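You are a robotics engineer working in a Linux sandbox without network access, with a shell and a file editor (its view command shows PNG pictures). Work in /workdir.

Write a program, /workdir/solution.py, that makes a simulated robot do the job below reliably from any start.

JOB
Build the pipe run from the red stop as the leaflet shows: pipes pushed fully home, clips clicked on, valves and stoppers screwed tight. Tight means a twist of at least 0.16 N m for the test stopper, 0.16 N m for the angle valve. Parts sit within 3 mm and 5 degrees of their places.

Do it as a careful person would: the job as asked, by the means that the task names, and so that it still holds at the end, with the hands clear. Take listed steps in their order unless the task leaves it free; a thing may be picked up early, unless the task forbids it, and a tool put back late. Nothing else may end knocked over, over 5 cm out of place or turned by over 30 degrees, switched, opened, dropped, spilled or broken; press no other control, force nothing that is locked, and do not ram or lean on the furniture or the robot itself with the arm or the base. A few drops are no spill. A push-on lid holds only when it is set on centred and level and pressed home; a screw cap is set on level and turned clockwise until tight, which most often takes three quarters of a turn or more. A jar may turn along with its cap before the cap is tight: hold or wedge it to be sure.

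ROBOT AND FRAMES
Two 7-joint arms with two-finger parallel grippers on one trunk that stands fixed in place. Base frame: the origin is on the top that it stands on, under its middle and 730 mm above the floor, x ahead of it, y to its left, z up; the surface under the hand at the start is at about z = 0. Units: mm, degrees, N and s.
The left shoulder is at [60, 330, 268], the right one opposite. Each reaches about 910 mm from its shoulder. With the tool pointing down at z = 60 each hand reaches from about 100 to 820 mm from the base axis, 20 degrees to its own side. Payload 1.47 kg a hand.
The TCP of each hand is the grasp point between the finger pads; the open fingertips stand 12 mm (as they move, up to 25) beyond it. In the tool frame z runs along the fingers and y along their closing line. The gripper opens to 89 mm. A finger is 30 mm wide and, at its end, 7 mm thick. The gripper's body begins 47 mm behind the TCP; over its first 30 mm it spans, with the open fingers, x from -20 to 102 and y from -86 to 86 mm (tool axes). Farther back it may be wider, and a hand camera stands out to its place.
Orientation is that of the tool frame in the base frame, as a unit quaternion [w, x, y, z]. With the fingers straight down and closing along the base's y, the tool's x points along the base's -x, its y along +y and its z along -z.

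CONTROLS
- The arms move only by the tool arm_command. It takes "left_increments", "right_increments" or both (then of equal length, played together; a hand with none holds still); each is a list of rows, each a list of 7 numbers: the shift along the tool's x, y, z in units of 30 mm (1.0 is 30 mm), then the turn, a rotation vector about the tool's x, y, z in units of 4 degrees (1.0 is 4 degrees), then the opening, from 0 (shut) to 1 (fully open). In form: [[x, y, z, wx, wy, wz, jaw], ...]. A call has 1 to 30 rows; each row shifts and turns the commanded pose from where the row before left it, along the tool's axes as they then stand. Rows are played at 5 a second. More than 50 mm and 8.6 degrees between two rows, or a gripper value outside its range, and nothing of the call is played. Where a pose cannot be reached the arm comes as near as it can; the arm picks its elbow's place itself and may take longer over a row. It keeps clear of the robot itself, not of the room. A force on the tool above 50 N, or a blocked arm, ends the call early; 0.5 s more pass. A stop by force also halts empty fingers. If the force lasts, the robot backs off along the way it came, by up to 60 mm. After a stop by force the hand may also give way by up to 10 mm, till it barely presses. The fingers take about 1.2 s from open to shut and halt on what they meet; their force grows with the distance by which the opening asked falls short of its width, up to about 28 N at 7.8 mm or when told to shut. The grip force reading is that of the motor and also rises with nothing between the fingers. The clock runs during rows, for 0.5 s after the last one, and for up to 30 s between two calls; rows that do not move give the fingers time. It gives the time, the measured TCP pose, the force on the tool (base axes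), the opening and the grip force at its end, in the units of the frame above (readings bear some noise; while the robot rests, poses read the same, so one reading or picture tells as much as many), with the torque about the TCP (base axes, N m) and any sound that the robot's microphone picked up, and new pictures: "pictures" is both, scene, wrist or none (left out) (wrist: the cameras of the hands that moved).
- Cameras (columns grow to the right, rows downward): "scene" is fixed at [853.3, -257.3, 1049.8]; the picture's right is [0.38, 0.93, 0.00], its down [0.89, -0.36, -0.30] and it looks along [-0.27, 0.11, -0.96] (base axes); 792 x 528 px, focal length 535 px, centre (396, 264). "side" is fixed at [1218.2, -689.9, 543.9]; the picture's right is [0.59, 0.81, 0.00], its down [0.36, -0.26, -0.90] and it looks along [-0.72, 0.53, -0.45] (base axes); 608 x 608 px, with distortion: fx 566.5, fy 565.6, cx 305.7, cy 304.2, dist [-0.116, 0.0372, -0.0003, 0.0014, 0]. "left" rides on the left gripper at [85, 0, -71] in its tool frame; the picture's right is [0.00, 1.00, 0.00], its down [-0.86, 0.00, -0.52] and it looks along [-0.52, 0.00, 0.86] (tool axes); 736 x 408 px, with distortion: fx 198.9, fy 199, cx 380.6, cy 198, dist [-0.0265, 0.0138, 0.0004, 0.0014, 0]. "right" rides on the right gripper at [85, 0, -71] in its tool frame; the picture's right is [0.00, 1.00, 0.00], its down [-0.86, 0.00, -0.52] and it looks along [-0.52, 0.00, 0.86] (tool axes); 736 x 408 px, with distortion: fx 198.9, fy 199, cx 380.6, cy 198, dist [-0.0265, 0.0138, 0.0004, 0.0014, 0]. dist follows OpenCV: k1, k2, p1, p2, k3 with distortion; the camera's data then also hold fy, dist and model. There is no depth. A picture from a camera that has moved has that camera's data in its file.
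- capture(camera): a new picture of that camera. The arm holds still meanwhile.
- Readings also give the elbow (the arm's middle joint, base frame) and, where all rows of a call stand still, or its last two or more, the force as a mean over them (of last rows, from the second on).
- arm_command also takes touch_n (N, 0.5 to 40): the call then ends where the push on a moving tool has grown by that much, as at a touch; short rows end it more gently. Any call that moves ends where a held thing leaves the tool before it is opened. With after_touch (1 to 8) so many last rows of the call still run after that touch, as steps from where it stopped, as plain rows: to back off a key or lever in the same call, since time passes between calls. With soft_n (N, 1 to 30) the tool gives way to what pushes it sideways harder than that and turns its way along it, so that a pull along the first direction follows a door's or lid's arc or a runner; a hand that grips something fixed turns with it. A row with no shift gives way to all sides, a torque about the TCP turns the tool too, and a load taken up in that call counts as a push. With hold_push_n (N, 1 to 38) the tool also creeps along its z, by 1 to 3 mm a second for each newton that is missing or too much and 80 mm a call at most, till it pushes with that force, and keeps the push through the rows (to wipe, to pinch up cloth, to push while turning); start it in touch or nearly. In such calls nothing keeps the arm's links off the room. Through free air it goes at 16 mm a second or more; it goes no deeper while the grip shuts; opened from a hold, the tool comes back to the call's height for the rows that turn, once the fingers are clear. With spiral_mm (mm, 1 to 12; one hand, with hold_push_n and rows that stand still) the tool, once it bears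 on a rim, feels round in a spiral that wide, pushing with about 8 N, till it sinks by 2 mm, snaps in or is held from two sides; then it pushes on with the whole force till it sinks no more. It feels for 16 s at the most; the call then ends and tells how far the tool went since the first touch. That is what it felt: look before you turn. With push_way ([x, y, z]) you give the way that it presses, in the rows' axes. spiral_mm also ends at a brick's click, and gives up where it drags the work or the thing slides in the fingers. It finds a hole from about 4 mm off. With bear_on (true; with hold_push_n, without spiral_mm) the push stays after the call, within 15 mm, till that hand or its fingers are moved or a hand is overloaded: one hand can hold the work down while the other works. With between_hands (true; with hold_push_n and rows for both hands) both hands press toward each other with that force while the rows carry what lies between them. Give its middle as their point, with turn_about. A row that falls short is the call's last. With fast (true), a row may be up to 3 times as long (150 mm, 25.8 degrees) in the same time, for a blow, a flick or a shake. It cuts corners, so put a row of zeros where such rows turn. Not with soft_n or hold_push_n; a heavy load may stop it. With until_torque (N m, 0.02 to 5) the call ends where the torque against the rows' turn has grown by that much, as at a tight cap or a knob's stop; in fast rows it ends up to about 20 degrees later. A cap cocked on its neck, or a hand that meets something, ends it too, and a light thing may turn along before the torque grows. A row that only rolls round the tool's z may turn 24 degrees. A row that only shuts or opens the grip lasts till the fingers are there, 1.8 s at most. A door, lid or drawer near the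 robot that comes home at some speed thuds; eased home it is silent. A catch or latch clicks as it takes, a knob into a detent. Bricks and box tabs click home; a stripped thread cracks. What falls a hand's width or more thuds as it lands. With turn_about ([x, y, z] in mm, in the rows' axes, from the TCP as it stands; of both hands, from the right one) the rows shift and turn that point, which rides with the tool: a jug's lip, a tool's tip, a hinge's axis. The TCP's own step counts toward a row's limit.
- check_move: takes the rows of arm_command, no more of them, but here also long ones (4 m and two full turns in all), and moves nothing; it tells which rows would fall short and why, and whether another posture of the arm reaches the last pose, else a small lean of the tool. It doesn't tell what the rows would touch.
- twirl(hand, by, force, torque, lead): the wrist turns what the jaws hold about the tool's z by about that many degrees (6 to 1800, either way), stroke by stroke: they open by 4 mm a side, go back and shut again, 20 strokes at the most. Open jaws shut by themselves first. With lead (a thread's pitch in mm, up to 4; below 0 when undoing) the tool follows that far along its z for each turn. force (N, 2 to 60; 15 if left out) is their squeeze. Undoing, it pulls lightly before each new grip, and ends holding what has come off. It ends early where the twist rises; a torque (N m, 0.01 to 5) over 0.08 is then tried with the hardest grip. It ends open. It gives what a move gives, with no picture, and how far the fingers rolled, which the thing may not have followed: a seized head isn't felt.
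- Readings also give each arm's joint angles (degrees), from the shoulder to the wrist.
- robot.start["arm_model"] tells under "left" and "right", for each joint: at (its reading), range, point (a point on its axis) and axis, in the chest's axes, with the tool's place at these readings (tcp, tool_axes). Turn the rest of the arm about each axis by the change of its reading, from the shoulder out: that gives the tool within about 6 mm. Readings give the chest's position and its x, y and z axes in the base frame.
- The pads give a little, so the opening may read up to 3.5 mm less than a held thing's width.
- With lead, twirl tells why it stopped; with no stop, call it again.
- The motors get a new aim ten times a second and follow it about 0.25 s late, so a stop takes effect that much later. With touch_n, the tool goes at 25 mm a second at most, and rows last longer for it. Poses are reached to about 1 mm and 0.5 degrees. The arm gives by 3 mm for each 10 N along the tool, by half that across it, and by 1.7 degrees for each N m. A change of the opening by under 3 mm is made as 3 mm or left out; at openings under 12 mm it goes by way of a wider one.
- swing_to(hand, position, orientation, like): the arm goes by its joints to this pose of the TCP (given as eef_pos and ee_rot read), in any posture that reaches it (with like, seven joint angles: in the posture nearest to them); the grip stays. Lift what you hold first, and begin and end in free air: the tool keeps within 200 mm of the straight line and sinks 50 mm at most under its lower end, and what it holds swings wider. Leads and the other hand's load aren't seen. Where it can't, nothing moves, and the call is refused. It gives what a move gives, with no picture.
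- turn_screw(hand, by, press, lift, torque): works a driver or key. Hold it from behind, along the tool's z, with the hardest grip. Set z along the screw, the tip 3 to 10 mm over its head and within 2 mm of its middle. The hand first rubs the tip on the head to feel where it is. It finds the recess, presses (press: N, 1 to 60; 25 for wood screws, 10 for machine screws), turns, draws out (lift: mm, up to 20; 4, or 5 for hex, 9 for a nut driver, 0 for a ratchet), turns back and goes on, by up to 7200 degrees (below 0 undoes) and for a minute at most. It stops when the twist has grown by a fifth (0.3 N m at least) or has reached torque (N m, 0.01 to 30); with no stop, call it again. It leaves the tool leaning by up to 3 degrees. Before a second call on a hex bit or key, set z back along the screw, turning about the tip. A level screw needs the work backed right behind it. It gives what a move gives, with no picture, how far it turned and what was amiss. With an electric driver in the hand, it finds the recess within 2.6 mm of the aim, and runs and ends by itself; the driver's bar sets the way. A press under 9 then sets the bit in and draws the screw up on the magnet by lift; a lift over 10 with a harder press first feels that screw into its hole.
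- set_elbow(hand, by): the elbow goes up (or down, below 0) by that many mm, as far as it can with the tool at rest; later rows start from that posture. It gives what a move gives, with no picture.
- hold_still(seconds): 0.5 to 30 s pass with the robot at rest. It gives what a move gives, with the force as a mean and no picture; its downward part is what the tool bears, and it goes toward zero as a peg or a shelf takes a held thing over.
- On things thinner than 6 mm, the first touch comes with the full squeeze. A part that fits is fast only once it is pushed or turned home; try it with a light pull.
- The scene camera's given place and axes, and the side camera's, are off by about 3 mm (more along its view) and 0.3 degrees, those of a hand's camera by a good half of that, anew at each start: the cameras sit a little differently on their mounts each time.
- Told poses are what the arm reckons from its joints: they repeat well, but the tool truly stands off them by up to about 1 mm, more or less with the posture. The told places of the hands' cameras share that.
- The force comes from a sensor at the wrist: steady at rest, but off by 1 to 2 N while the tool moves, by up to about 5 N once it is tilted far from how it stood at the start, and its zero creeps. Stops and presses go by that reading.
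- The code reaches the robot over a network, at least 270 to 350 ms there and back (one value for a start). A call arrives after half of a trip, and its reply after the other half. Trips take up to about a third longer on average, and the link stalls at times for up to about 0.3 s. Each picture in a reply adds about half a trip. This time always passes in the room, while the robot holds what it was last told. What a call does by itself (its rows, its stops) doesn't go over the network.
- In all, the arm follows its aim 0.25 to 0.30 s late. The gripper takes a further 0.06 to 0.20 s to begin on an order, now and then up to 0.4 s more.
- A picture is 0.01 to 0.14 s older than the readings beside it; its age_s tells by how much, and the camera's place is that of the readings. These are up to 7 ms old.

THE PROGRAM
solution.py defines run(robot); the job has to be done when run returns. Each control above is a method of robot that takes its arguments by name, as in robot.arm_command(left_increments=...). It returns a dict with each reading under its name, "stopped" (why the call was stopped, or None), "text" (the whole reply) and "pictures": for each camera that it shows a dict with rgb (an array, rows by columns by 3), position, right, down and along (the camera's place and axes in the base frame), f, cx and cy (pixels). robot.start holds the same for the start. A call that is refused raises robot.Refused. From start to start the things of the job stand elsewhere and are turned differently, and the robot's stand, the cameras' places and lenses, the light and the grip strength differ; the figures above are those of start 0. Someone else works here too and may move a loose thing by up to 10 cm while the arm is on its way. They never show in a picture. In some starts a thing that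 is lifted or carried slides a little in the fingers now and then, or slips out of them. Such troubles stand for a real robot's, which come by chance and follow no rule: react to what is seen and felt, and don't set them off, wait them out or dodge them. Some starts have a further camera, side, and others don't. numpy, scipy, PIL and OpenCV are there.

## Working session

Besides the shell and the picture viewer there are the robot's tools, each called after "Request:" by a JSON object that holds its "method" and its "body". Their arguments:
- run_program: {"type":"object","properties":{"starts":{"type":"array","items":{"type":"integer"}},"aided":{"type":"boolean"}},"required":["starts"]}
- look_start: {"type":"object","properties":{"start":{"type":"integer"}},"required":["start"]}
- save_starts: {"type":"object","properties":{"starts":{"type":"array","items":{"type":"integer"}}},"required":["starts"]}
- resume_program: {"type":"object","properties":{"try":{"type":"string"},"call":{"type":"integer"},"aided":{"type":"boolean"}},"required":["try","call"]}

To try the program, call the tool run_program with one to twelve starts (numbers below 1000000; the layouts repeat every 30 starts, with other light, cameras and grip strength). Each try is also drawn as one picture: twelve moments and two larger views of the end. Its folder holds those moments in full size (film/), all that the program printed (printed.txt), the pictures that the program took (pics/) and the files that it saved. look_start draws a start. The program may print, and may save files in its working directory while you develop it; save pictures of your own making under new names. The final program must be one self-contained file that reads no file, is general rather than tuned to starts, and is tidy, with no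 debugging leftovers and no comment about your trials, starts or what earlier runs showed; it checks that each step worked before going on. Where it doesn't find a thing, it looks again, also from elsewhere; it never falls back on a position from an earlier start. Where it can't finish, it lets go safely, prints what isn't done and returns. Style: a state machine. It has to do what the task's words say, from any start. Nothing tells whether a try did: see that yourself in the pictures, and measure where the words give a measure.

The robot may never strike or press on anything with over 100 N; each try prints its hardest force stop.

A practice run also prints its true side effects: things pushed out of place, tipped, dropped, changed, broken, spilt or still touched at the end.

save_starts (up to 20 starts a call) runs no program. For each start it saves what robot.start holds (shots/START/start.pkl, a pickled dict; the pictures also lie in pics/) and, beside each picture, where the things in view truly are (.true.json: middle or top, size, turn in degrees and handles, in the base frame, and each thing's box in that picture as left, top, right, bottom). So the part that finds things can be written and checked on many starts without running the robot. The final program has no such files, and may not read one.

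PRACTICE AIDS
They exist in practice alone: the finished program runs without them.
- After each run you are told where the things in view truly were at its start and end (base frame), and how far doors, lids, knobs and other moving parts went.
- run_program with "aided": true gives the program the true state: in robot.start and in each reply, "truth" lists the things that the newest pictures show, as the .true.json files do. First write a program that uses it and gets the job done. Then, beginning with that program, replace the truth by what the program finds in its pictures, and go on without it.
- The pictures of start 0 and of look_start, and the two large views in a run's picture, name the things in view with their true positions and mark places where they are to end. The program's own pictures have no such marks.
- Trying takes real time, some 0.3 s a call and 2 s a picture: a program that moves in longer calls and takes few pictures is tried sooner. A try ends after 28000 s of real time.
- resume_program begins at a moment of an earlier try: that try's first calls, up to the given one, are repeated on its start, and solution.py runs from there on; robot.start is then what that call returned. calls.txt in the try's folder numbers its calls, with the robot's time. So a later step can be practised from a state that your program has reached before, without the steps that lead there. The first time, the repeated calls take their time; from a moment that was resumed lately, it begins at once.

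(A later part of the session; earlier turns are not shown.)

```bash
cd /workdir; ls runs/002_start1 runs/004_start1 runs/002_start1/pics runs/004_start1/pics; cat runs/012_start1/printed.txt | cut -c1-220 | tail -60
```

```text
runs/002_start1:
pics

runs/002_start1/pics:
000_left.json
000_left.png
000_right.json
000_right.png
000_scene.json
000_scene.png
000_side.json
000_side.png

runs/004_start1:
1_scene.pkl
2_side.pkl
3_right.pkl
4_right.pkl
5_right.pkl
6_right.pkl
7_right.pkl
8_right.pkl
9_right.pkl
calls.txt
film
film.png
pics
printed.txt
solution.py

runs/004_start1/pics:
000_left.json
000_left.png
000_right.json
000_right.png
000_scene.json
000_scene.png
000_side.json
000_side.png
003_scene.json
003_scene.png
004_side.json
004_side.png
008_right.json
008_right.png
010_right.json
010_right.png
012_right.json
012_right.png
015_right.json
015_right.png
017_right.json
017_right.png
019_right.json
019_right.png
022_right.json
022_right.png
r go [465.6 -40.  125. ] -> [466.7 -40.3 123.7] a0.1 F [0.5, -0.1, 0.4] M [0.02, 0.06, 0.0] gap 10.1 J [ 15  14  21 119  -6  48 -50] t 146.0 
r go [465.6 -42.   55. ] -> [466.  -42.2  53.8] a0.1 F [0.1, 0.3, -0.1] M [-0.03, 0.01, 0.0] gap 10.1 J [ 16  21  19 122 -11  38 -47] t 147.2 
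r go [465.6 -50.   55. ] -> [465.6 -47.4  53.9] a0.2 F [0.3, 0.8, -0.5] M [0.02, 0.04, -0.01] gap 10.1 J [ 16  21  19 123 -11  38 -48] t 149.8 stopped in row 8 (right hand): the force on the tool changed by as much as wa
r go [465.6 -49.9  53.2] -> [465.5 -47.5  53.8] a0.1 F [0.8, 3.9, 0.5] M [0.05, 0.06, 0.01] gap 10.1 J [ 16  21  19 123 -11  37 -48] t 151.7 
     L [465.8, 169.4, 40.5] [-13.0, 4.9, 30.7]
r go [465.6 -52.4  52.5] -> [465.4 -47.6  53.8] a0.3 F [0.4, 6.7, 1.2] M [0.06, 0.02, 0.01] gap 10.1 J [ 16  21  19 123 -11  37 -48] t 153.5 
     L [465.8, 169.4, 40.5] [-13.2, 4.8, 30.6]
r go [465.6 -54.9  51.8] -> [465.3 -47.9  54.4] a0.5 F [0.1, 10.5, 1.0] M [0.13, 0.05, 0.0] gap 10.1 J [ 16  21  20 123 -10  37 -48] t 155.4 
     L [465.8, 169.4, 40.5] [-13.1, 4.9, 30.3]
   T brass elbow [466.0, -206.0, 39.0] 90.0 1 [16.0, 62.0]
   T copper pipe [466.0, -152.0, 36.0] 90.0 3 [28.0, 44.0]
   T brass tee [466.0, -92.0, 39.0] 91.0 1 [16.0, 62.0]
   T mounting rail [465.0, -21.0, 23.0] 90.0 0 [12.0, 34.0]
r go [465.6 -57.4  51.1] -> [464.6 -48.2  54.9] a0.9 F [0.6, 13.7, 1.4] M [0.14, 0.02, 0.04] gap 10.1 J [ 15  20  20 124 -10  36 -49] t 157.8 
     L [465.8, 169.4, 40.3] [-13.1, 4.7, 30.1]
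r go [465.6 -59.9  50.4] -> [464.7 -48.3  54.6] a1.0 F [0.2, 16.1, 2.2] M [0.14, 0.07, -0.01] gap 10.1 J [ 15  20  20 124 -10  36 -49] t 159.7 
     L [465.8, 169.4, 40.3] [-13.0, 4.7, 30.3]
r go [465.6 -62.4  49.7] -> [464.7 -48.5  54.6] a1.2 F [-0.4, 18.8, 2.6] M [0.15, 0.05, -0.03] gap 10.1 J [ 15  20  20 124 -10  36 -49] t 161.5 
     L [465.9, 169.3, 40.3] [-13.1, 4.6, 30.1]
   T brass elbow [466.0, -206.0, 40.0] 90.0 2 [16.0, 63.0]
   T copper pipe [466.0, -153.0, 37.0] 90.0 3 [28.0, 45.0]
   T brass tee [465.0, -93.0, 39.0] 91.0 0 [16.0, 62.0]
   T mounting rail [465.0, -21.0, 23.0] 90.0 0 [12.0, 34.0]
r go [465.6 -64.9  49. ] -> [464.4 -48.8  54.6] a1.5 F [0.2, 21.7, 2.3] M [0.19, 0.03, -0.02] gap 10.1 J [ 15  20  20 124 -10  36 -49] t 163.9 
     L [465.9, 169.2, 40.3] [-12.6, 4.6, 30.2]
r go [465.6 -67.4  48.3] -> [464.4 -49.   54.6] a1.6 F [-0.3, 24.3, 2.6] M [0.19, 0.05, -0.03] gap 10.1 J [ 15  20  20 124 -10  36 -50] t 165.8 
     L [465.9, 169.2, 40.3] [-12.5, 4.1, 29.9]
r go [465.6 -69.9  47.6] -> [464.2 -49.5  55.1] a2.0 F [0.4, 29.0, 3.1] M [0.24, 0.0, -0.01] gap 10.1 J [ 15  20  20 125 -10  35 -50] t 167.7 
     L [466.0, 169.1, 40.3] [-12.7, 4.2, 29.8]
   T brass elbow [466.0, -207.0, 40.0] 90.0 3 [16.0, 65.0]
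   T copper pipe [466.0, -153.0, 37.0] 90.0 3 [29.0, 46.0]
   T brass tee [465.0, -94.0, 40.0] 91.0 1 [16.0, 63.0]
   T mounting rail [466.0, -22.0, 23.0] 90.0 0 [12.0, 34.0]
r go [465.6 -72.4  46.9] -> [464.2 -49.7  54.6] a2.0 F [0.2, 30.7, 3.2] M [0.23, 0.02, -0.01] gap 10.1 J [ 14  20  20 125 -10  35 -50] t 170.0 
     L [466.0, 169.0, 40.3] [-12.5, 4.0, 29.8]
r go [465.6 -74.9  46.2] -> [464.  -50.7  55.5] a2.3 F [0.5, 34.4, 3.8] M [0.26, -0.01, -0.01] gap 10.1 J [ 14  20  20 125 -10  35 -50] t 171.9 
     L [466.4, 168.3, 40.3] [-11.8, 2.7, 29.3]
r go [465.6 -77.4  45.5] -> [464.2 -51.4  55.1] a2.4 F [0.2, 35.6, 4.1] M [0.29, 0.0, -0.02] gap 10.1 J [ 14  20  20 126 -10  35 -51] t 173.8 
     L [466.8, 167.5, 40.4] [-11.0, 1.4, 28.6]
   T brass elbow [467.0, -209.0, 40.0] 90.0 4 [16.0, 65.0]
   T copper pipe [466.0, -155.0, 38.0] 90.0 4 [29.0, 47.0]
   T brass tee [466.0, -96.0, 40.0] 91.0 1 [16.0, 63.0]
   T mounting rail [466.0, -23.0, 23.0] 90.0 0 [12.0, 34.0]
   T brass elbow [467.0, -209.0, 40.0] 90.0 4 [16.0, 65.0]
   T copper pipe [466.0, -155.0, 38.0] 90.0 4 [29.0, 47.0]
   T brass tee [466.0, -96.0, 40.0] 91.0 1 [16.0, 63.0]
   T mounting rail [466.0, -23.0, 23.0] 90.0 0 [12.0, 34.0]
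r go [465.6 -46.4  55. ] -> [466.1 -45.1  55.3] a0.1 F [0.3, -0.2, 0.2] M [0.03, 0.03, 0.0] gap 10.1 J [ 16  21  19 122 -11  38 -48] t 178.9 
r go [465.6 -46.4 115. ] -> [466.  -44.9 115.3] a0.0 F [0.2, -0.1, -0.1] M [0.03, 0.02, -0.01] gap 45.4 J [ 14  14  21 121  -7  46 -50] t 180.2 
   T brass tee [466.0, -95.0, 39.0] 90.0 0 [16.0, 62.0]
r go [466. -95. 115.] -> [465.9 -94.4 115.7] a0.0 F [0.3, -0.4, 0.1] M [0.05, 0.04, 0.0] gap 45.4 J [ 10   9  20 127  -4  45 -57] t 182.0 
r fine3 [466. -96.  66.] -> [465.9 -95.2  65.9] a0.0 F [0.4, -0.3, 0.3] M [0.03, 0.06, -0.01] gap 45.4 J [ 11  15  19 128  -8  37 -55] t 187.3 
r grip [466. -96.  66.] -> [465.9 -95.1  66.1] a0.0 F [0.3, -0.1, 0.2] M [-0.01, 0.08, 0.01] gap 26.6 J [ 11  15  19 128  -8  37 -55] t 189.0 
r go [466. -93.  66.] -> [466.4 -92.6  66.2] a0.0 F [0.6, -0.5, -0.1] M [0.03, 0.04, 0.0] gap 26.6 J [ 11  15  19 128  -8  37 -54] t 190.9 
r go [466. -90.  66.] -> [466.  -89.1  66.2] a0.0 F [0.8, -0.2, 0.1] M [0.01, 0.04, 0.0] gap 26.6 J [ 12  16  19 128  -8  37 -54] t 192.7 
r go [466. -87.  66.] -> [465.9 -86.   66.2] a0.0 F [0.4, -0.6, 0.0] M [-0.02, 0.06, 0.01] gap 26.6 J [ 12  16  19 128  -8  37 -53] t 194.6 
   T brass elbow [467.0, -208.0, 39.0] 90.0 1 [16.0, 63.0]
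   T copper pipe [466.0, -154.0, 36.0] 90.0 4 [27.0, 45.0]
   T brass tee [466.0, -85.0, 39.0] 90.0 0 [16.0, 62.0]
   T mounting rail [466.0, -24.0, 23.0] 90.0 0 [12.0, 34.0]
```

```bash
cd /workdir; python3 -c "
import cv2,numpy as np
ims=[cv2.imread(f'runs/004_start1/pics/{n}_right.png') for n in ['008','010','012','015','017','019']]
m=np.vstack([np.hstack(ims[i:i+2]) for i in (0,2,4)])
cv2.imwrite('v/a.png',m)"; cat runs/009_start1/printed.txt | cut -c1-200 | tail -60
```

```text
l go [465.3 100.5  54. ] -> [464.7 101.8  54. ] a0.4 F [0.0, 2.3, 0.5] M [-0.02, -0.02, 0.0] gap 14.8 J [ 80  25 -51 128  30  40 -82] t 244.7 
l go [465.3  83.5  52. ] -> [465.5  91.1  54.3] a0.8 F [-2.3, 11.7, 6.4] M [0.08, 0.04, -0.09] gap 14.8 J [ 82  26 -52 126  31  41 -81] t 249.6 
l go [465.3  80.5  51.5] -> [465.5  88.2  54. ] a0.8 F [-2.3, 11.9, 7.2] M [0.06, 0.05, -0.1] gap 14.8 J [ 82  27 -51 126  31  42 -81] t 251.6 
l go [465.3  77.5  51. ] -> [465.6  85.7  54.3] a0.8 F [-3.4, 14.0, 10.2] M [0.08, 0.09, -0.14] gap 14.8 J [ 81  27 -51 126  32  42 -81] t 253.7 
l go [465.3  74.5  50.5] -> [465.7  85.3  54.3] a1.0 F [-4.1, 18.5, 11.6] M [0.15, 0.11, -0.21] gap 14.8 J [ 81  27 -51 125  31  42 -80] t 255.8 
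l go [465.3  71.5  50. ] -> [466.1  84.7  53.9] a1.4 F [-7.1, 23.0, 14.0] M [0.27, 0.1, -0.3] gap 14.8 J [ 81  27 -51 125  31  42 -80] t 257.8 
l go [465.3  68.5  49.5] -> [466.5  83.8  53.6] a1.5 F [-6.2, 25.1, 14.0] M [0.29, 0.18, -0.34] gap 14.8 J [ 81  28 -51 125  31  43 -80] t 259.9 
l go [465.3  65.5  49. ] -> [467.2  74.1  53.6] a1.2 F [-1.9, 15.5, 11.8] M [0.3, 0.18, -0.13] gap 14.8 J [ 81  28 -50 124  31  43 -79] t 262.0 
   T brass elbow [469.0, -228.0, 41.0] 90.0 5 [16.0, 66.0]
   T copper pipe [469.0, -174.0, 40.0] 90.0 4 [31.0, 49.0]
   T brass tee [468.0, -115.0, 43.0] 90.0 1 [19.0, 67.0]
   T copper pipe [468.0, -55.0, 38.0] 90.0 7 [29.0, 48.0]
   T brass tee [468.0, 4.0, 40.0] 91.0 1 [16.0, 64.0]
   T copper pipe [467.0, 64.0, 36.0] 91.0 8 [27.0, 45.0]
l go [465.3  74.1  54. ] -> [465.3  75.4  53.6] a0.8 F [1.5, 3.0, -1.8] M [0.24, -0.08, 0.1] gap 14.8 J [ 82  27 -50 125  31  42 -79] t 263.6 
l grip [465.3  74.1  54. ] -> [464.5  74.3  54.6] a0.3 F [0.0, -0.3, -0.4] M [0.03, 0.0, -0.02] gap 29.5 J [ 82  27 -50 125  31  41 -80] t 265.1 
l go [465.3  74.1 114. ] -> [464.6  74.  115. ] a0.2 F [0.3, -0.7, -0.8] M [0.09, 0.05, -0.02] gap 29.5 J [ 89  19 -59 124  22  48 -74] t 266.4 
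   T brass elbow [469.0, -227.0, 40.0] 90.0 2 [16.0, 63.0]
   T copper pipe [468.0, -173.0, 36.0] 91.0 4 [28.0, 45.0]
   T brass tee [468.0, -113.0, 39.0] 91.0 0 [16.0, 62.0]
   T copper pipe [467.0, -53.0, 36.0] 91.0 6 [27.0, 44.0]
   T brass tee [466.0, 6.0, 39.0] 91.0 1 [16.0, 63.0]
   T copper pipe [466.0, 66.0, 36.0] 90.0 8 [27.0, 45.0]
l turn [396.  264.7 130. ] -> [394.8 264.1 130.3] a0.3 F [0.1, -0.5, -0.6] M [0.06, 0.02, -0.01] gap 50.4 J [ 70 -30 -59 149 -33  52 -34] t 269.1 
l fine1 [396.9 265.1  61.1] -> [395.7 264.5  62.2] a0.3 F [0.0, 0.0, -0.4] M [-0.02, -0.01, -0.01] gap 50.4 J [ 83 -17 -76 153 -29  35 -38] t 271.9 
l grip [396.9 265.1  61.1] -> [395.4 264.9  62.2] a0.3 F [-0.4, 0.6, 0.4] M [-0.04, 0.03, -0.03] gap 24.5 J [ 82 -17 -75 153 -29  35 -38] t 273.7 
l go [396.9 265.1 116.1] -> [395.3 265.3 117.3] a0.2 F [0.2, -0.1, -1.9] M [0.05, 0.05, -0.02] gap 24.5 J [ 71 -28 -61 150 -33  49 -35] t 275.0 
l turn [465.3 168.  117. ] -> [464.8 167.7 118.8] a0.4 F [0.2, -0.4, -1.7] M [0.07, 0.03, -0.01] gap 24.5 J [ 125  -14 -102  132  -19   46  -54] t 276.6 
l fine4 [466.6 168.   79. ] -> [466.3 168.   80.1] a0.2 F [0.0, 0.0, -1.5] M [0.01, 0.01, -0.01] gap 24.5 J [ 135  -20 -113  134  -28   42  -48] t 284.2 
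l go [466.6 168.   54. ] -> [465.2 168.1  71.1] a0.4 F [-0.4, -0.3, -0.3] M [0.0, 0.01, 0.0] gap 24.5 J [ 136  -21 -115  134  -30   41  -46] t 287.2 stopped in row 8 (left hand): the force on the tool
l go [465.2 168.1  70.6] -> [465.2 168.1  71.1] a0.0 F [-0.3, -0.3, -0.5] M [0.01, 0.01, 0.0] gap 24.5 J [ 136  -21 -115  134  -30   41  -46] t 288.3 
l go [465.2 162.1  70.6] -> [465.7 164.3  71. ] a0.4 F [-2.7, 5.4, 2.4] M [0.16, 0.1, 0.03] gap 24.5 J [ 138  -22 -115  133  -31   42  -45] t 290.7 
l go [465.2 159.1  70.6] -> [466.1 163.5  70.5] a0.6 F [-2.5, 8.3, 3.0] M [0.2, 0.06, 0.04] gap 24.1 J [ 138  -22 -116  133  -31   42  -44] t 292.6 
l go [465.2 156.1  70.6] -> [466.  162.5  70.6] a0.8 F [-1.9, 11.1, 3.3] M [0.25, 0.04, 0.06] gap 24.1 J [ 139  -22 -116  133  -31   42  -44] t 294.4 
l go [465.2 153.1  70.6] -> [466.  153.   70.2] a0.2 F [0.0, -0.7, -1.7] M [-0.02, 0.0, -0.03] gap 24.1 J [ 140  -23 -116  132  -32   41  -44] t 296.3 
l go [465.2 150.1  70.6] -> [466.4 152.3  70.4] a0.0 F [-0.4, 3.2, -1.0] M [-0.02, -0.01, -0.05] gap 24.1 J [ 140  -23 -116  132  -32   42  -43] t 298.2 
l go [465.2 147.1  70.6] -> [466.4 151.6  70.5] a0.7 F [-0.8, 8.6, 0.0] M [0.07, 0.02, -0.09] gap 24.1 J [ 141  -23 -116  132  -32   42  -42] t 300.1 
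l go [465.2 144.1  70.6] -> [466.5 150.9  69.6] a0.9 F [-2.1, 11.6, 0.9] M [0.17, 0.1, -0.09] gap 24.1 J [ 141  -23 -117  132  -32   43  -42] t 301.9 
l go [465.2 141.1  70.6] -> [466.5 149.8  70. ] a1.2 F [-1.3, 14.2, 0.2] M [0.25, 0.07, -0.1] gap 24.1 J [ 142  -23 -117  131  -32   43  -42] t 303.8 
l go [465.2 138.1  70.6] -> [466.5 144.   69.7] a0.9 F [-1.2, 10.0, 0.1] M [0.22, 0.04, -0.05] gap 24.1 J [ 143  -24 -117  131  -33   43  -41] t 305.7 
l go [465.2 135.1  70.6] -> [466.5 143.7  69.6] a1.2 F [-1.2, 15.7, 0.4] M [0.22, 0.08, -0.08] gap 24.1 J [ 143  -24 -117  131  -33   43  -40] t 307.5 
l go [465.2 132.1  70.6] -> [466.6 143.4  69. ] a1.5 F [-2.9, 18.2, 1.5] M [0.27, 0.1, -0.08] gap 24.1 J [ 143  -24 -118  130  -33   44  -40] t 309.4 
   T brass elbow [469.0, -228.0, 40.0] 90.0 4 [16.0, 65.0]
   T copper pipe [469.0, -174.0, 38.0] 90.0 4 [30.0, 46.0]
   T brass tee [468.0, -114.0, 40.0] 90.0 1 [17.0, 64.0]
   T copper pipe [468.0, -55.0, 36.0] 90.0 7 [27.0, 45.0]
   T brass tee [467.0, 5.0, 39.0] 90.0 0 [16.0, 62.0]
   T copper pipe [467.0, 64.0, 36.0] 90.0 9 [27.0, 46.0]
   T brass elbow [467.0, 118.0, 41.0] -90.0 4 [16.0, 66.0]
l go [465.2 143.4  70.6] -> [465.7 144.6  70.3] a0.5 F [0.0, 2.4, -1.9] M [0.12, -0.03, 0.01] gap 24.1 J [ 141  -24 -116  132  -33   42  -41] t 311.5 
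l grip [465.2 143.4  70.6] -> [465.9 143.6  70.4] a0.4 F [0.0, -0.4, -0.3] M [0.06, -0.01, -0.02] gap 45.7 J [ 142  -24 -116  131  -33   42  -41] t 313.0 
l go [465.2 143.4 130.6] -> [466.  143.7 130.5] a0.3 F [0.2, 0.2, -0.4] M [-0.01, 0.03, -0.01] gap 45.7 J [ 129  -15 -102  130  -20   49  -50] t 314.3 
   T brass elbow [469.0, -227.0, 40.0] 90.0 2 [16.0, 63.0]
   T copper pipe [469.0, -173.0, 36.0] 91.0 4 [28.0, 45.0]
   T brass tee [468.0, -113.0, 39.0] 91.0 0 [16.0, 62.0]
   T copper pipe [468.0, -54.0, 36.0] 90.0 7 [27.0, 45.0]
   T brass tee [467.0, 6.0, 39.0] 90.0 0 [16.0, 62.0]
   T copper pipe [467.0, 66.0, 36.0] 91.0 9 [27.0, 45.0]
   T brass elbow [466.0, 119.0, 39.0] -89.0 0 [16.0, 62.0]
l go [465.2  43.4 160.6] -> [466.6  43.4 159.6] a0.4 F [0.3, 0.4, -0.4] M [-0.06, 0.04, -0.02] gap 45.7 J [ 153  -23 -112  116  -25   58  -36] t 316.3 
```

View /workdir/v/a.png

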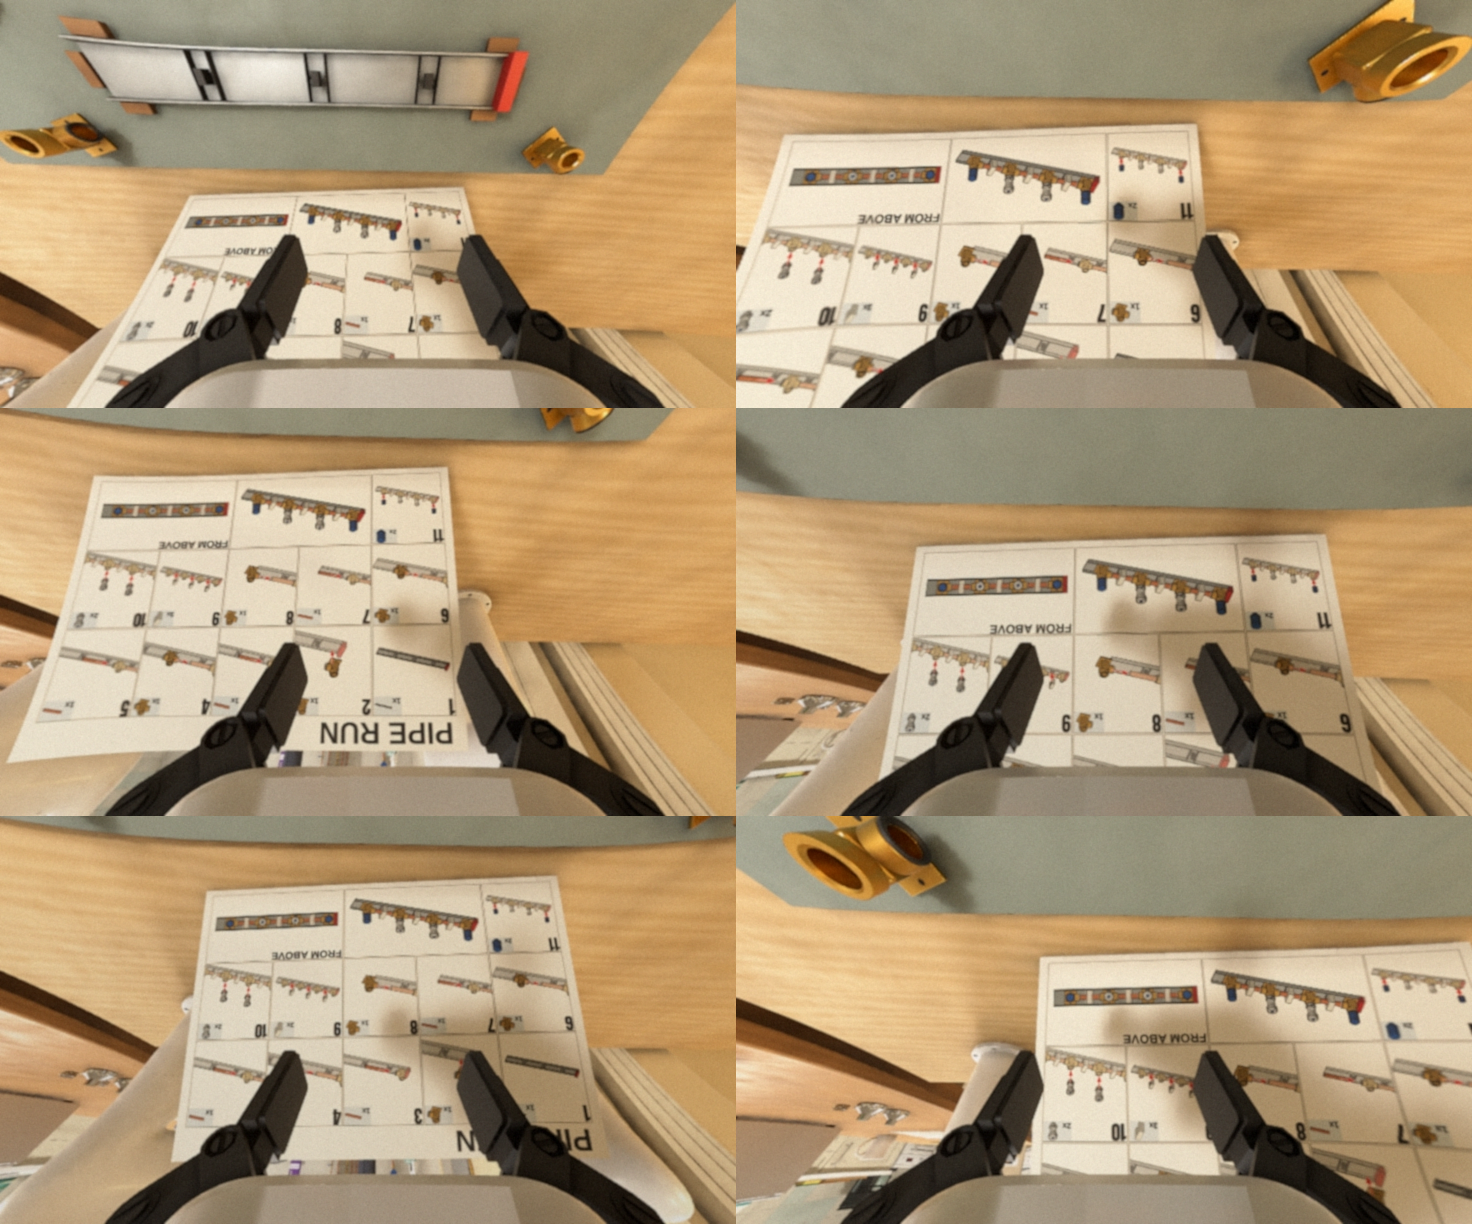

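```bash
cd /workdir; ls runs/009_start1/film; cat runs/009_start1/calls.txt | cut -c1-110 | sed -n '1,400p' | awk 'NR%6==0' | head -50; cat runs/009_start1/solution.py | sed -n '/^def U/,$p'; cat runs/008_start1/solution.py | sed -n '/^def U/,$p'
```

```text
00_53s.png
01_74s.png
02_90s.png
03_110s.png
04_131s.png
05_143s.png
06_170s.png
07_202s.png
08_226s.png
09_262s.png
10_298s.png
11_317s.png
6 13.1 s arm_command
12 23.1 s arm_command
18 33.8 s arm_command
24 42.1 s arm_command
30 49.5 s arm_command
36 57.5 s arm_command
42 68.8 s arm_command
48 76.4 s arm_command
54 84.9 s arm_command
60 93.1 s arm_command
66 102.3 s arm_command
72 112.0 s arm_command
78 123.2 s arm_command
84 131.6 s capture
90 139.2 s arm_command
96 148.2 s arm_command
102 163.3 s arm_command
108 170.1 s capture
114 181.8 s arm_command
120 190.9 s arm_command
126 199.7 s arm_command
132 211.5 s arm_command
138 221.2 s capture
144 227.8 s arm_command
150 236.5 s arm_command
156 244.7 s arm_command
162 259.9 s arm_command
168 266.7 s capture
174 276.6 s arm_command
180 284.2 s arm_command
186 294.4 s arm_command
192 305.7 s arm_command
198 313.0 s arm_command
def U(a): return np.array([np.cos(np.radians(a)),np.sin(np.radians(a)),0])
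Z=np.array([0,0,1.])
def fit(h,c,y0,y1,y2,yc,name):
    h.jaw=50/88.9
    turn(h,c+Z*130,y0,y1); fine(h,c+Z*62); h.grip(0); h.by([0,0,55])
    turn(h,[465.3,yc+22,117],y1,y2); fine(h,[465.3,yc+22,80]); h.snap(name+'_over')
    h.by([0,0,-25],step=1.5,touch_n=4); h.by([0,0,-.5])
    h.by([0,-6,0],step=1,wait=2)
    for i in range(10):
        h.by([0,-3,0],step=1,wait=2)
        if h.g('contact_force')[1]>28: break
    h.truth('brass','copper'); h.snap(name+'_in')
    h.go([h.p[0],h.pose()[0][1],h.p[2]]); h.grip(45); h.by([0,0,60]); h.truth('brass','copper')
def pipe(h,ys,y0,y1,yc):
    h.jaw=35/88.9
    turn(h,[560,ys,110],y0,y1); fine(h,[560,ys,45]); h.grip(0); h.by([0,0,45])
    h.go([465.3,yc+23,90]); fine(h,[465.3,yc+23,54.5]); h.go([465.3,yc+14,54],step=2)
    h.go([465.3,yc-3,52],step=1,wait=2)
    for i in range(6):
        h.by([0,-3,-.5],step=1,wait=2)
        if h.g('contact_force')[1]>28: break
    h.truth('brass','copper')
    h.go([h.p[0],h.pose()[0][1],54]); h.grip(30); h.by([0,0,60]); h.truth('brass','copper')
def run(robot):
    r=H(robot,'right'); r.jaw=30/89; r.show()
    l=H(robot,'left')
    r.go([465,-160,125],O(-270))
    fit(r,np.array([609,-393,0.]),-270,-166,-90,-92,'tee1')
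    pipe(r,-20,-90,-90,-32.5)
    r.go([450,-400,250])
    l.last=r.last
    l.go([550,300,200])
    fit(l,np.array([684,224,0.]),60,72,90,27,'tee2')
    pipe(l,115,90,90,86.5)
    fit(l,np.array([398,259,0.])-6*U(-71),90,109,90,146,'elbow2')
    l.by([0,-100,30]); l.snap('all')
def U(a): return np.array([np.cos(np.radians(a)),np.sin(np.radians(a)),0])
Z=np.array([0,0,1.])
def run(robot):
    r=H(robot,'right'); r.jaw=0; r.show()
    r.go([465,-126.5,54.5],O(-270)); r.go([465,-134,54.3],step=2); 
    r.go([465,-155,53],step=1,wait=2)
    r.still(); r.truth('copper','elbow')
    r.by([0,-2,0],step=1,wait=2);r.truth('copper','elbow')
    r.by([0,-2,0],step=1,wait=2)
    r.by([0,-2,0],step=1,wait=2)
    r.by([0,0,0],step=1,wait=2)
    r.by([0,0,0],step=1,wait=2)
    r.snap('pipe_in');r.truth('copper','elbow')
    r.grip(30); r.by([0,0,50]); r.truth('copper','elbow'); r.snap('pipe_done')
    r.go([500,-300,100]); r.grip(0); r.go([500,-300,45]); r.by([0,0,-12],step=1,touch_n=3)
    for i in range(4): r.by([0,0,-1.5],wait=2)
    r.by([0,0,0],wait=2)
    r.by([0,0,3],wait=2)
    r.by([0,0,30],wait=2)
```

View /workdir/runs/009_start1/film.png

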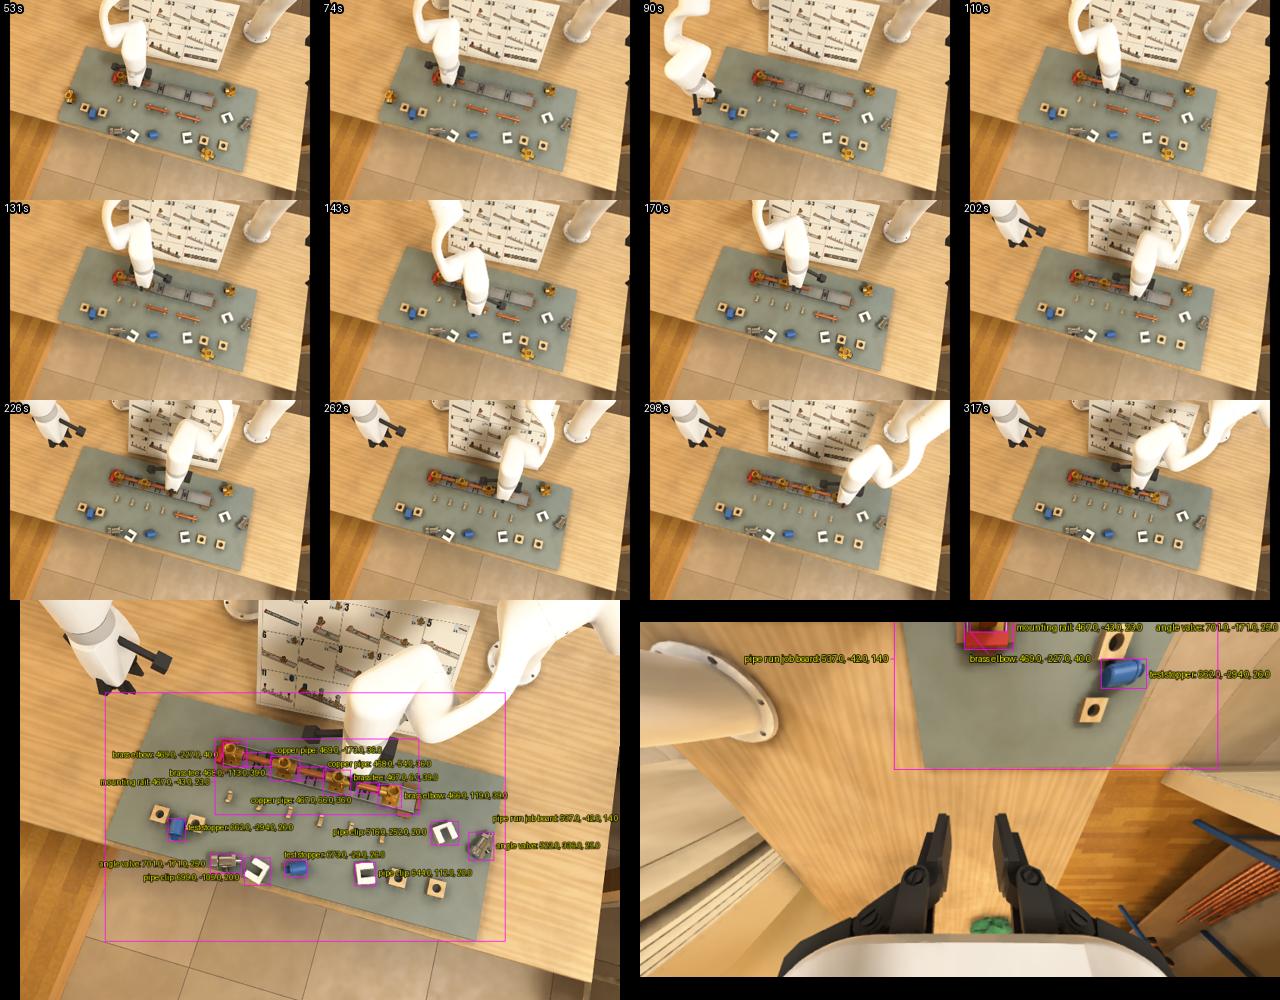

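```bash
cd /workdir; cat runs/009_start1/printed.txt | cut -c1-135 | head -112
```

```text
r  [ 464.5 -162.1  102.5] -> [ 464.5 -162.1  102.5] a0.0 F [0.2, -0.2, 0.0] M [0.04, 0.03, -0.01] gap 30.2 J [ 23   5   0 134   0  41 1
r go [ 465. -160.  125.] -> [ 464.2 -160.2  124.6] a0.4 F [0.1, -0.1, 0.0] M [0.01, 0.01, 0.01] gap 30.2 J [ 23   2   0 132   0  45 112
r turn [ 609. -393.  130.] -> [ 608.9 -392.8  130.3] a0.6 F [0.2, -0.2, 0.4] M [0.03, 0.03, 0.0] gap 50.4 J [ -4  22  -3 106   2  53 -2
r fine4 [ 608.7 -393.9   62. ] -> [ 608.6 -393.9   62.1] a0.3 F [0.0, 0.2, -0.3] M [-0.03, 0.0, 0.0] gap 50.4 J [ -4  28  -3 108   2  4
r grip [ 608.7 -393.9   62. ] -> [ 608.6 -393.8   62. ] a0.2 F [0.4, 0.2, -0.2] M [-0.01, -0.01, 0.01] gap 26.6 J [ -4  28  -3 108   2 
r go [ 608.7 -393.9  117. ] -> [ 608.6 -393.8  117.1] a0.2 F [0.1, 0.2, -1.6] M [-0.02, 0.03, 0.0] gap 26.6 J [ -4  23  -3 106   2  51 
r turn [465.3 -70.  117. ] -> [464.8 -69.9 117.4] a0.3 F [0.5, -0.3, -1.5] M [0.04, 0.07, -0.01] gap 26.6 J [ 14  11  20 124  -5  46 -5
r fine4 [465.9 -69.4  79.6] -> [465.8 -69.4  79.7] a0.3 F [0.3, 0.1, -1.4] M [-0.01, 0.05, 0.0] gap 26.6 J [ 14  16  19 125  -7  40 -52
r go [465.9 -69.4  54.6] -> [465.6 -69.2  66.2] a0.3 F [0.2, -0.1, -1.6] M [0.01, 0.04, 0.0] gap 26.6 J [ 14  17  18 125  -8  38 -51] t
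r go [465.6 -69.2  65.7] -> [465.6 -69.3  66. ] a0.2 F [0.5, -0.2, -0.6] M [0.06, 0.06, 0.0] gap 26.6 J [ 14  17  18 126  -8  38 -51] t
r go [465.6 -75.2  65.7] -> [466.  -74.6  65.9] a0.1 F [-1.6, 0.8, 0.6] M [0.04, 0.04, 0.04] gap 26.6 J [ 14  17  18 126  -8  38 -52] t
r go [465.6 -78.2  65.7] -> [465.7 -78.2  66. ] a0.1 F [-0.4, 0.0, 0.4] M [0.04, 0.09, 0.01] gap 26.6 J [ 14  16  18 126  -8  38 -53] t
r go [465.6 -81.2  65.7] -> [465.6 -80.9  65.9] a0.1 F [0.6, 0.0, 0.6] M [-0.01, 0.1, 0.0] gap 26.6 J [ 13  16  18 127  -8  38 -53] t 1
r go [465.6 -84.2  65.7] -> [465.8 -83.9  65.8] a0.0 F [-0.7, 1.0, 0.2] M [-0.02, 0.06, 0.02] gap 26.6 J [ 13  16  18 127  -8  38 -53] 
r go [465.6 -87.2  65.7] -> [465.7 -87.3  65.8] a0.0 F [0.3, 0.3, 0.2] M [-0.05, 0.11, 0.01] gap 26.6 J [ 13  16  18 128  -8  38 -54] t
r go [465.6 -90.2  65.7] -> [465.7 -90.5  66. ] a0.0 F [0.0, 0.5, -0.1] M [0.0, 0.06, 0.0] gap 26.6 J [ 12  16  18 128  -8  37 -54] t 1
r go [465.6 -93.2  65.7] -> [465.5 -92.3  65.9] a0.2 F [0.2, 2.7, -0.3] M [0.03, 0.09, 0.0] gap 26.6 J [ 12  15  18 128  -7  37 -55] t 
r go [465.6 -96.2  65.7] -> [465.2 -92.6  66.3] a0.4 F [0.7, 5.9, -0.9] M [0.15, 0.03, 0.02] gap 26.6 J [ 12  15  18 129  -7  37 -55] t
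r go [465.6 -99.2  65.7] -> [465.2 -93.2  66.8] a0.7 F [0.0, 10.1, -0.2] M [0.2, 0.01, 0.01] gap 26.6 J [ 12  15  18 129  -7  37 -56] t
r go [ 465.6 -102.2   65.7] -> [464.9 -94.3  68.3] a1.0 F [0.4, 13.0, 0.8] M [0.19, 0.03, 0.01] gap 26.6 J [ 12  14  18 129  -6  37 -56
r go [ 465.6 -105.2   65.7] -> [464.9 -94.6  69.3] a1.0 F [-0.3, 16.8, 2.5] M [0.25, 0.07, -0.03] gap 26.6 J [ 11  14  19 129  -6  36 -
   T brass elbow [466.0, -206.0, 40.0] 90.0 2 [16.0, 64.0]
   T copper pipe [466.0, -152.0, 38.0] 90.0 3 [29.0, 46.0]
   T brass tee [465.0, -93.0, 42.0] 90.0 4 [17.0, 67.0]
r go [465.6 -94.6  65.7] -> [465.6 -93.8  66.8] a0.0 F [0.4, 2.1, 1.6] M [-0.02, 0.11, 0.03] gap 26.6 J [ 12  15  18 128  -7  37 -55] t
r grip [465.6 -94.6  65.7] -> [465.5 -94.5  65.5] a0.0 F [0.3, -0.1, 0.0] M [0.01, 0.03, 0.0] gap 45.4 J [ 12  15  18 128  -7  37 -55] 
r go [465.6 -94.6 125.7] -> [465.4 -94.3 125.6] a0.1 F [0.3, 0.4, 0.6] M [-0.05, 0.04, 0.0] gap 45.4 J [ 11   8  20 126  -3  46 -58] t 
   T brass elbow [466.0, -205.0, 39.0] 90.0 0 [16.0, 62.0]
   T copper pipe [466.0, -152.0, 36.0] 90.0 3 [28.0, 44.0]
   T brass tee [466.0, -92.0, 39.0] 90.0 0 [16.0, 62.0]
r turn [560. -20. 110.] -> [560.4 -20.2 109.3] a0.2 F [0.1, -0.5, 0.0] M [0.08, 0.0, -0.01] gap 35.3 J [ 17  31  18  96 -11  55 -51] t 
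r fine1 [560.2 -19.9  45.6] -> [559.9 -20.2  44.5] a0.1 F [0.3, 0.1, 0.1] M [0.0, 0.04, 0.0] gap 35.3 J [ 18  37  16  99 -14  46 -50] t
r grip [560.2 -19.9  45.6] -> [559.8 -20.   45.5] a0.1 F [0.6, 0.0, 0.0] M [0.01, 0.07, 0.0] gap 14.8 J [ 18  37  16  98 -14  47 -50] t
r go [560.2 -19.9  90.6] -> [560.  -19.7  90.1] a0.1 F [0.5, -0.3, -0.6] M [0.05, 0.08, 0.0] gap 14.8 J [ 17  32  18  97 -12  52 -51] t
r go [465.3  -9.5  90. ] -> [464.7  -9.5  90. ] a0.2 F [0.2, -0.2, -0.1] M [0.03, 0.04, 0.0] gap 14.8 J [ 19  20  20 116 -10  45 -44] t
r fine0 [465.3  -9.5  54.5] -> [465.4  -9.4  54.3] a0.2 F [0.3, -0.2, 0.4] M [0.0, 0.06, -0.01] gap 14.8 J [ 20  25  19 117 -12  40 -43
r go [465.3 -18.5  54. ] -> [465.4 -16.7  54.4] a0.2 F [0.9, 2.6, 1.6] M [0.0, 0.07, 0.01] gap 14.8 J [ 19  24  19 118 -12  40 -44] t 1
r go [465.3 -35.5  52. ] -> [463.8 -24.5  54.6] a1.0 F [0.6, 15.5, 0.2] M [0.25, 0.04, 0.02] gap 14.8 J [ 18  22  20 120 -11  38 -46] t
r go [465.3 -38.5  51.5] -> [464.  -27.5  54.7] a1.0 F [0.5, 15.6, 0.1] M [0.27, 0.04, 0.01] gap 14.8 J [ 17  22  20 121 -11  38 -46] t
r go [465.3 -41.5  51. ] -> [463.7 -30.5  54.6] a1.0 F [0.7, 15.5, 0.4] M [0.27, 0.04, 0.02] gap 14.8 J [ 17  22  20 121 -11  38 -46] t
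r go [465.3 -44.5  50.5] -> [463.9 -33.2  54.5] a1.1 F [-0.1, 16.1, 2.7] M [0.21, 0.0, 0.01] gap 14.8 J [ 17  22  20 122 -11  38 -47] t
r go [465.3 -47.5  50. ] -> [463.7 -33.7  54.7] a1.4 F [0.3, 20.2, 1.3] M [0.26, 0.04, 0.01] gap 14.8 J [ 16  22  20 122 -11  37 -47] t
r go [465.3 -50.5  49.5] -> [463.7 -35.2  54.8] a1.5 F [0.7, 21.9, 1.2] M [0.26, -0.02, 0.03] gap 14.8 J [ 16  21  20 122 -11  37 -47] 
r go [465.3 -53.5  49. ] -> [464.4 -44.5  54.5] a1.1 F [-0.6, 13.4, 4.7] M [0.28, 0.03, 0.04] gap 14.8 J [ 16  21  20 123 -11  37 -48] 
   T brass elbow [467.0, -218.0, 40.0] 90.0 4 [16.0, 65.0]
   T copper pipe [466.0, -164.0, 38.0] 91.0 4 [29.0, 46.0]
   T brass tee [465.0, -104.0, 40.0] 91.0 1 [16.0, 63.0]
   T copper pipe [465.0, -44.0, 36.0] 91.0 6 [27.0, 44.0]
r go [465.3 -44.5  54. ] -> [464.9 -43.6  54.5] a0.1 F [0.7, 2.4, 0.0] M [0.18, 0.03, 0.06] gap 14.8 J [ 16  21  20 122 -11  38 -47] t 
r grip [465.3 -44.5  54. ] -> [465.1 -44.8  53.8] a0.3 F [0.1, -0.1, 0.0] M [0.02, 0.01, -0.01] gap 30.2 J [ 16  21  19 122 -12  38 -47
r go [465.3 -44.5 114. ] -> [464.7 -44.9 114.1] a0.3 F [0.1, -0.4, -0.1] M [0.05, 0.02, 0.0] gap 30.2 J [ 15  14  21 120  -7  47 -49] t
   T brass elbow [467.0, -217.0, 40.0] 90.0 2 [16.0, 63.0]
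   T copper pipe [466.0, -163.0, 36.0] 91.0 4 [28.0, 45.0]
   T brass tee [465.0, -103.0, 39.0] 90.0 0 [16.0, 62.0]
   T copper pipe [465.0, -43.0, 36.0] 90.0 6 [28.0, 45.0]
r go [ 450. -400.  250.] -> [ 449.1 -399.5  251.6] a0.3 F [0.2, -0.3, -0.1] M [0.04, 0.03, -0.01] gap 30.2 J [ -7 -15  -3 129  -1  66 -
l go [550. 300. 200.] -> [550.  300.3 199.2] a0.3 F [-0.2, 0.2, 0.0] M [-0.04, -0.04, -0.01] gap 88.9 J [  58   10  -57  115   10   60 
l turn [684. 224. 130.] -> [684.6 224.6 129.5] a0.3 F [-0.2, -0.1, -0.2] M [0.01, -0.03, -0.01] gap 50.0 J [  40   46  -44   79   32   
l fine4 [683.6 223.6  62.1] -> [684.2 224.7  61.9] a0.2 F [-0.3, -0.3, -0.3] M [0.04, -0.05, -0.01] gap 50.0 J [  39   51  -41   83   3
l grip [683.6 223.6  62.1] -> [684.4 224.6  62.2] a0.2 F [0.1, -0.4, 0.6] M [0.0, -0.06, -0.02] gap 26.6 J [  39   51  -41   83   36   
l go [683.6 223.6 117.1] -> [683.5 224.8 116.1] a0.3 F [0.0, 0.0, -1.8] M [0.0, -0.01, -0.01] gap 26.6 J [  39   46  -43   81   32   66
l turn [465.3  49.  117. ] -> [465.3  49.5 116.8] a0.2 F [0.2, 0.0, -1.9] M [0.03, -0.02, -0.01] gap 26.6 J [ 89  22 -58 120  25  50 -7
l fine2 [464.9  47.9  80.3] -> [465.4  48.9  79.6] a0.2 F [0.0, 0.1, -1.9] M [-0.01, -0.01, 0.0] gap 26.6 J [ 85  26 -52 121  29  46 -7
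l go [464.9  47.9  55.3] -> [465.3  48.2  65.9] a0.2 F [0.1, 0.0, -0.4] M [-0.02, 0.06, 0.0] gap 26.6 J [ 83  28 -50 121  31  44 -77] t
l go [465.3  48.2  65.4] -> [465.   49.   65.8] a0.0 F [0.2, -0.9, -0.2] M [0.05, 0.02, -0.01] gap 26.6 J [ 83  28 -50 122  31  44 -77]
l go [465.3  42.2  65.4] -> [465.3  43.2  65.8] a0.0 F [-0.3, 0.3, 0.0] M [0.0, 0.02, -0.02] gap 26.6 J [ 83  28 -50 121  31  45 -77] t
l go [465.3  39.2  65.4] -> [465.   39.7  65.7] a0.0 F [-0.1, -0.5, -0.4] M [-0.01, 0.05, -0.02] gap 26.6 J [ 83  29 -50 120  31  45 -7
l go [465.3  36.2  65.4] -> [464.9  36.7  65.7] a0.0 F [0.2, -0.6, -0.2] M [-0.05, 0.04, -0.01] gap 26.6 J [ 83  29 -49 120  31  45 -76
l go [465.3  33.2  65.4] -> [465.1  33.6  65.7] a0.0 F [0.1, 0.1, -0.5] M [0.0, 0.02, -0.01] gap 26.6 J [ 83  29 -49 119  31  45 -76] t
l go [465.3  30.2  65.4] -> [465.4  30.4  65.7] a0.0 F [-0.3, 0.2, -0.4] M [-0.01, -0.02, -0.01] gap 26.6 J [ 83  30 -49 119  31  45 -7
l go [465.3  27.2  65.4] -> [464.6  27.2  65.9] a0.0 F [-0.2, -0.7, -0.4] M [-0.01, 0.02, 0.0] gap 26.6 J [ 83  30 -49 118  31  45 -75]
l go [465.3  24.2  65.4] -> [465.4  26.7  65.8] a0.2 F [0.0, 3.0, 0.4] M [0.06, 0.05, -0.01] gap 26.6 J [ 83  30 -49 118  31  46 -75] t
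l go [465.3  21.2  65.4] -> [465.5  26.4  65.9] a0.5 F [-1.9, 7.7, 2.4] M [0.13, 0.02, -0.04] gap 26.6 J [ 83  30 -49 118  31  46 -74] 
l go [465.3  18.2  65.4] -> [465.8  26.2  66.3] a0.6 F [-4.4, 11.3, 4.4] M [0.13, 0.09, -0.04] gap 26.6 J [ 83  30 -49 118  31  46 -74]
l go [465.3  15.2  65.4] -> [466.   25.5  66.3] a0.9 F [-6.8, 16.0, 8.2] M [0.12, 0.11, -0.1] gap 26.6 J [ 83  30 -48 117  31  47 -74] 
l go [465.3  12.2  65.4] -> [466.2  24.   65.8] a1.0 F [-5.3, 16.9, 6.5] M [0.17, 0.08, -0.07] gap 26.6 J [ 83  31 -48 117  31  47 -74]
   T brass elbow [467.0, -218.0, 40.0] 90.0 3 [16.0, 64.0]
   T copper pipe [467.0, -164.0, 37.0] 90.0 4 [29.0, 46.0]
   T brass tee [466.0, -104.0, 39.0] 90.0 1 [16.0, 62.0]
   T copper pipe [466.0, -44.0, 36.0] 90.0 6 [28.0, 45.0]
   T brass tee [466.0, 15.0, 40.0] 90.0 2 [16.0, 64.0]
l go [465.3  24.   65.4] -> [464.6  24.9  65.3] a0.1 F [0.5, 0.0, -1.2] M [-0.01, 0.03, -0.01] gap 26.6 J [ 82  30 -48 118  31  45 -74]
l grip [465.3  24.   65.4] -> [464.9  24.8  65.3] a0.1 F [0.2, -0.1, -0.4] M [0.0, 0.02, -0.02] gap 44.6 J [ 82  30 -48 118  31  45 -75
l go [465.3  24.  125.4] -> [465.   23.9 124.9] a0.1 F [0.2, -0.3, -0.1] M [0.03, 0.03, -0.01] gap 44.6 J [ 88  23 -55 116  24  52 -70]
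   T brass elbow [467.0, -217.0, 40.0] 90.0 2 [16.0, 63.0]
   T copper pipe [467.0, -163.0, 36.0] 90.0 4 [28.0, 45.0]
   T brass tee [466.0, -103.0, 39.0] 91.0 1 [16.0, 62.0]
   T copper pipe [465.0, -44.0, 36.0] 91.0 6 [28.0, 45.0]
   T brass tee [465.0, 16.0, 39.0] 90.0 0 [16.0, 62.0]
l turn [560. 115. 110.] -> [558.9 115.4 109.1] a0.3 F [-0.2, -0.6, -0.5] M [0.07, -0.03, 0.01] gap 35.3 J [ 68  32 -51 107  30  55 -87]
l fine1 [560.4 114.   45.2] -> [560. 115.  45.] a0.4 F [0.1, 0.2, -0.3] M [-0.04, 0.01, 0.0] gap 35.3 J [ 64  39 -46 109  37  48 -90] t
l grip [560.4 114.   45.2] -> [559.9 115.1  45. ] a0.3 F [-0.3, 0.1, -0.3] M [-0.03, 0.02, -0.02] gap 14.8 J [ 64  39 -46 109  37  48 -
l go [560.4 114.   90.2] -> [559.2 115.3  89.9] a0.3 F [0.1, -0.5, -0.8] M [0.07, 0.01, -0.01] gap 14.8 J [ 66  34 -49 108  32  53 -87]
l go [465.3 109.5  90. ] -> [464.8 110.5  89.4] a0.4 F [0.3, 0.0, -0.8] M [-0.02, 0.05, -0.01] gap 14.8 J [ 86  20 -58 128  24  44 -79]
l fine4 [466.2 109.4  54.7] -> [466.1 110.1  54.9] a0.3 F [-0.1, 0.1, -0.9] M [-0.01, -0.01, 0.0] gap 14.8 J [ 80  24 -52 129  30  40 -
l go [465.3 100.5  54. ] -> [464.7 101.8  54. ] a0.4 F [0.0, 2.3, 0.5] M [-0.02, -0.02, 0.0] gap 14.8 J [ 80  25 -51 128  30  40 -82] t
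l go [465.3  83.5  52. ] -> [465.5  91.1  54.3] a0.8 F [-2.3, 11.7, 6.4] M [0.08, 0.04, -0.09] gap 14.8 J [ 82  26 -52 126  31  41 -81]
l go [465.3  80.5  51.5] -> [465.5  88.2  54. ] a0.8 F [-2.3, 11.9, 7.2] M [0.06, 0.05, -0.1] gap 14.8 J [ 82  27 -51 126  31  42 -81] 
l go [465.3  77.5  51. ] -> [465.6  85.7  54.3] a0.8 F [-3.4, 14.0, 10.2] M [0.08, 0.09, -0.14] gap 14.8 J [ 81  27 -51 126  32  42 -81
l go [465.3  74.5  50.5] -> [465.7  85.3  54.3] a1.0 F [-4.1, 18.5, 11.6] M [0.15, 0.11, -0.21] gap 14.8 J [ 81  27 -51 125  31  42 -80
l go [465.3  71.5  50. ] -> [466.1  84.7  53.9] a1.4 F [-7.1, 23.0, 14.0] M [0.27, 0.1, -0.3] gap 14.8 J [ 81  27 -51 125  31  42 -80] 
l go [465.3  68.5  49.5] -> [466.5  83.8  53.6] a1.5 F [-6.2, 25.1, 14.0] M [0.29, 0.18, -0.34] gap 14.8 J [ 81  28 -51 125  31  43 -80
l go [465.3  65.5  49. ] -> [467.2  74.1  53.6] a1.2 F [-1.9, 15.5, 11.8] M [0.3, 0.18, -0.13] gap 14.8 J [ 81  28 -50 124  31  43 -79]
   T brass elbow [469.0, -228.0, 41.0] 90.0 5 [16.0, 66.0]
   T copper pipe [469.0, -174.0, 40.0] 90.0 4 [31.0, 49.0]
   T brass tee [468.0, -115.0, 43.0] 90.0 1 [19.0, 67.0]
   T copper pipe [468.0, -55.0, 38.0] 90.0 7 [29.0, 48.0]
   T brass tee [468.0, 4.0, 40.0] 91.0 1 [16.0, 64.0]
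   T copper pipe [467.0, 64.0, 36.0] 91.0 8 [27.0, 45.0]
l go [465.3  74.1  54. ] -> [465.3  75.4  53.6] a0.8 F [1.5, 3.0, -1.8] M [0.24, -0.08, 0.1] gap 14.8 J [ 82  27 -50 125  31  42 -79] t
l grip [465.3  74.1  54. ] -> [464.5  74.3  54.6] a0.3 F [0.0, -0.3, -0.4] M [0.03, 0.0, -0.02] gap 29.5 J [ 82  27 -50 125  31  41 -80
l go [465.3  74.1 114. ] -> [464.6  74.  115. ] a0.2 F [0.3, -0.7, -0.8] M [0.09, 0.05, -0.02] gap 29.5 J [ 89  19 -59 124  22  48 -74]
```

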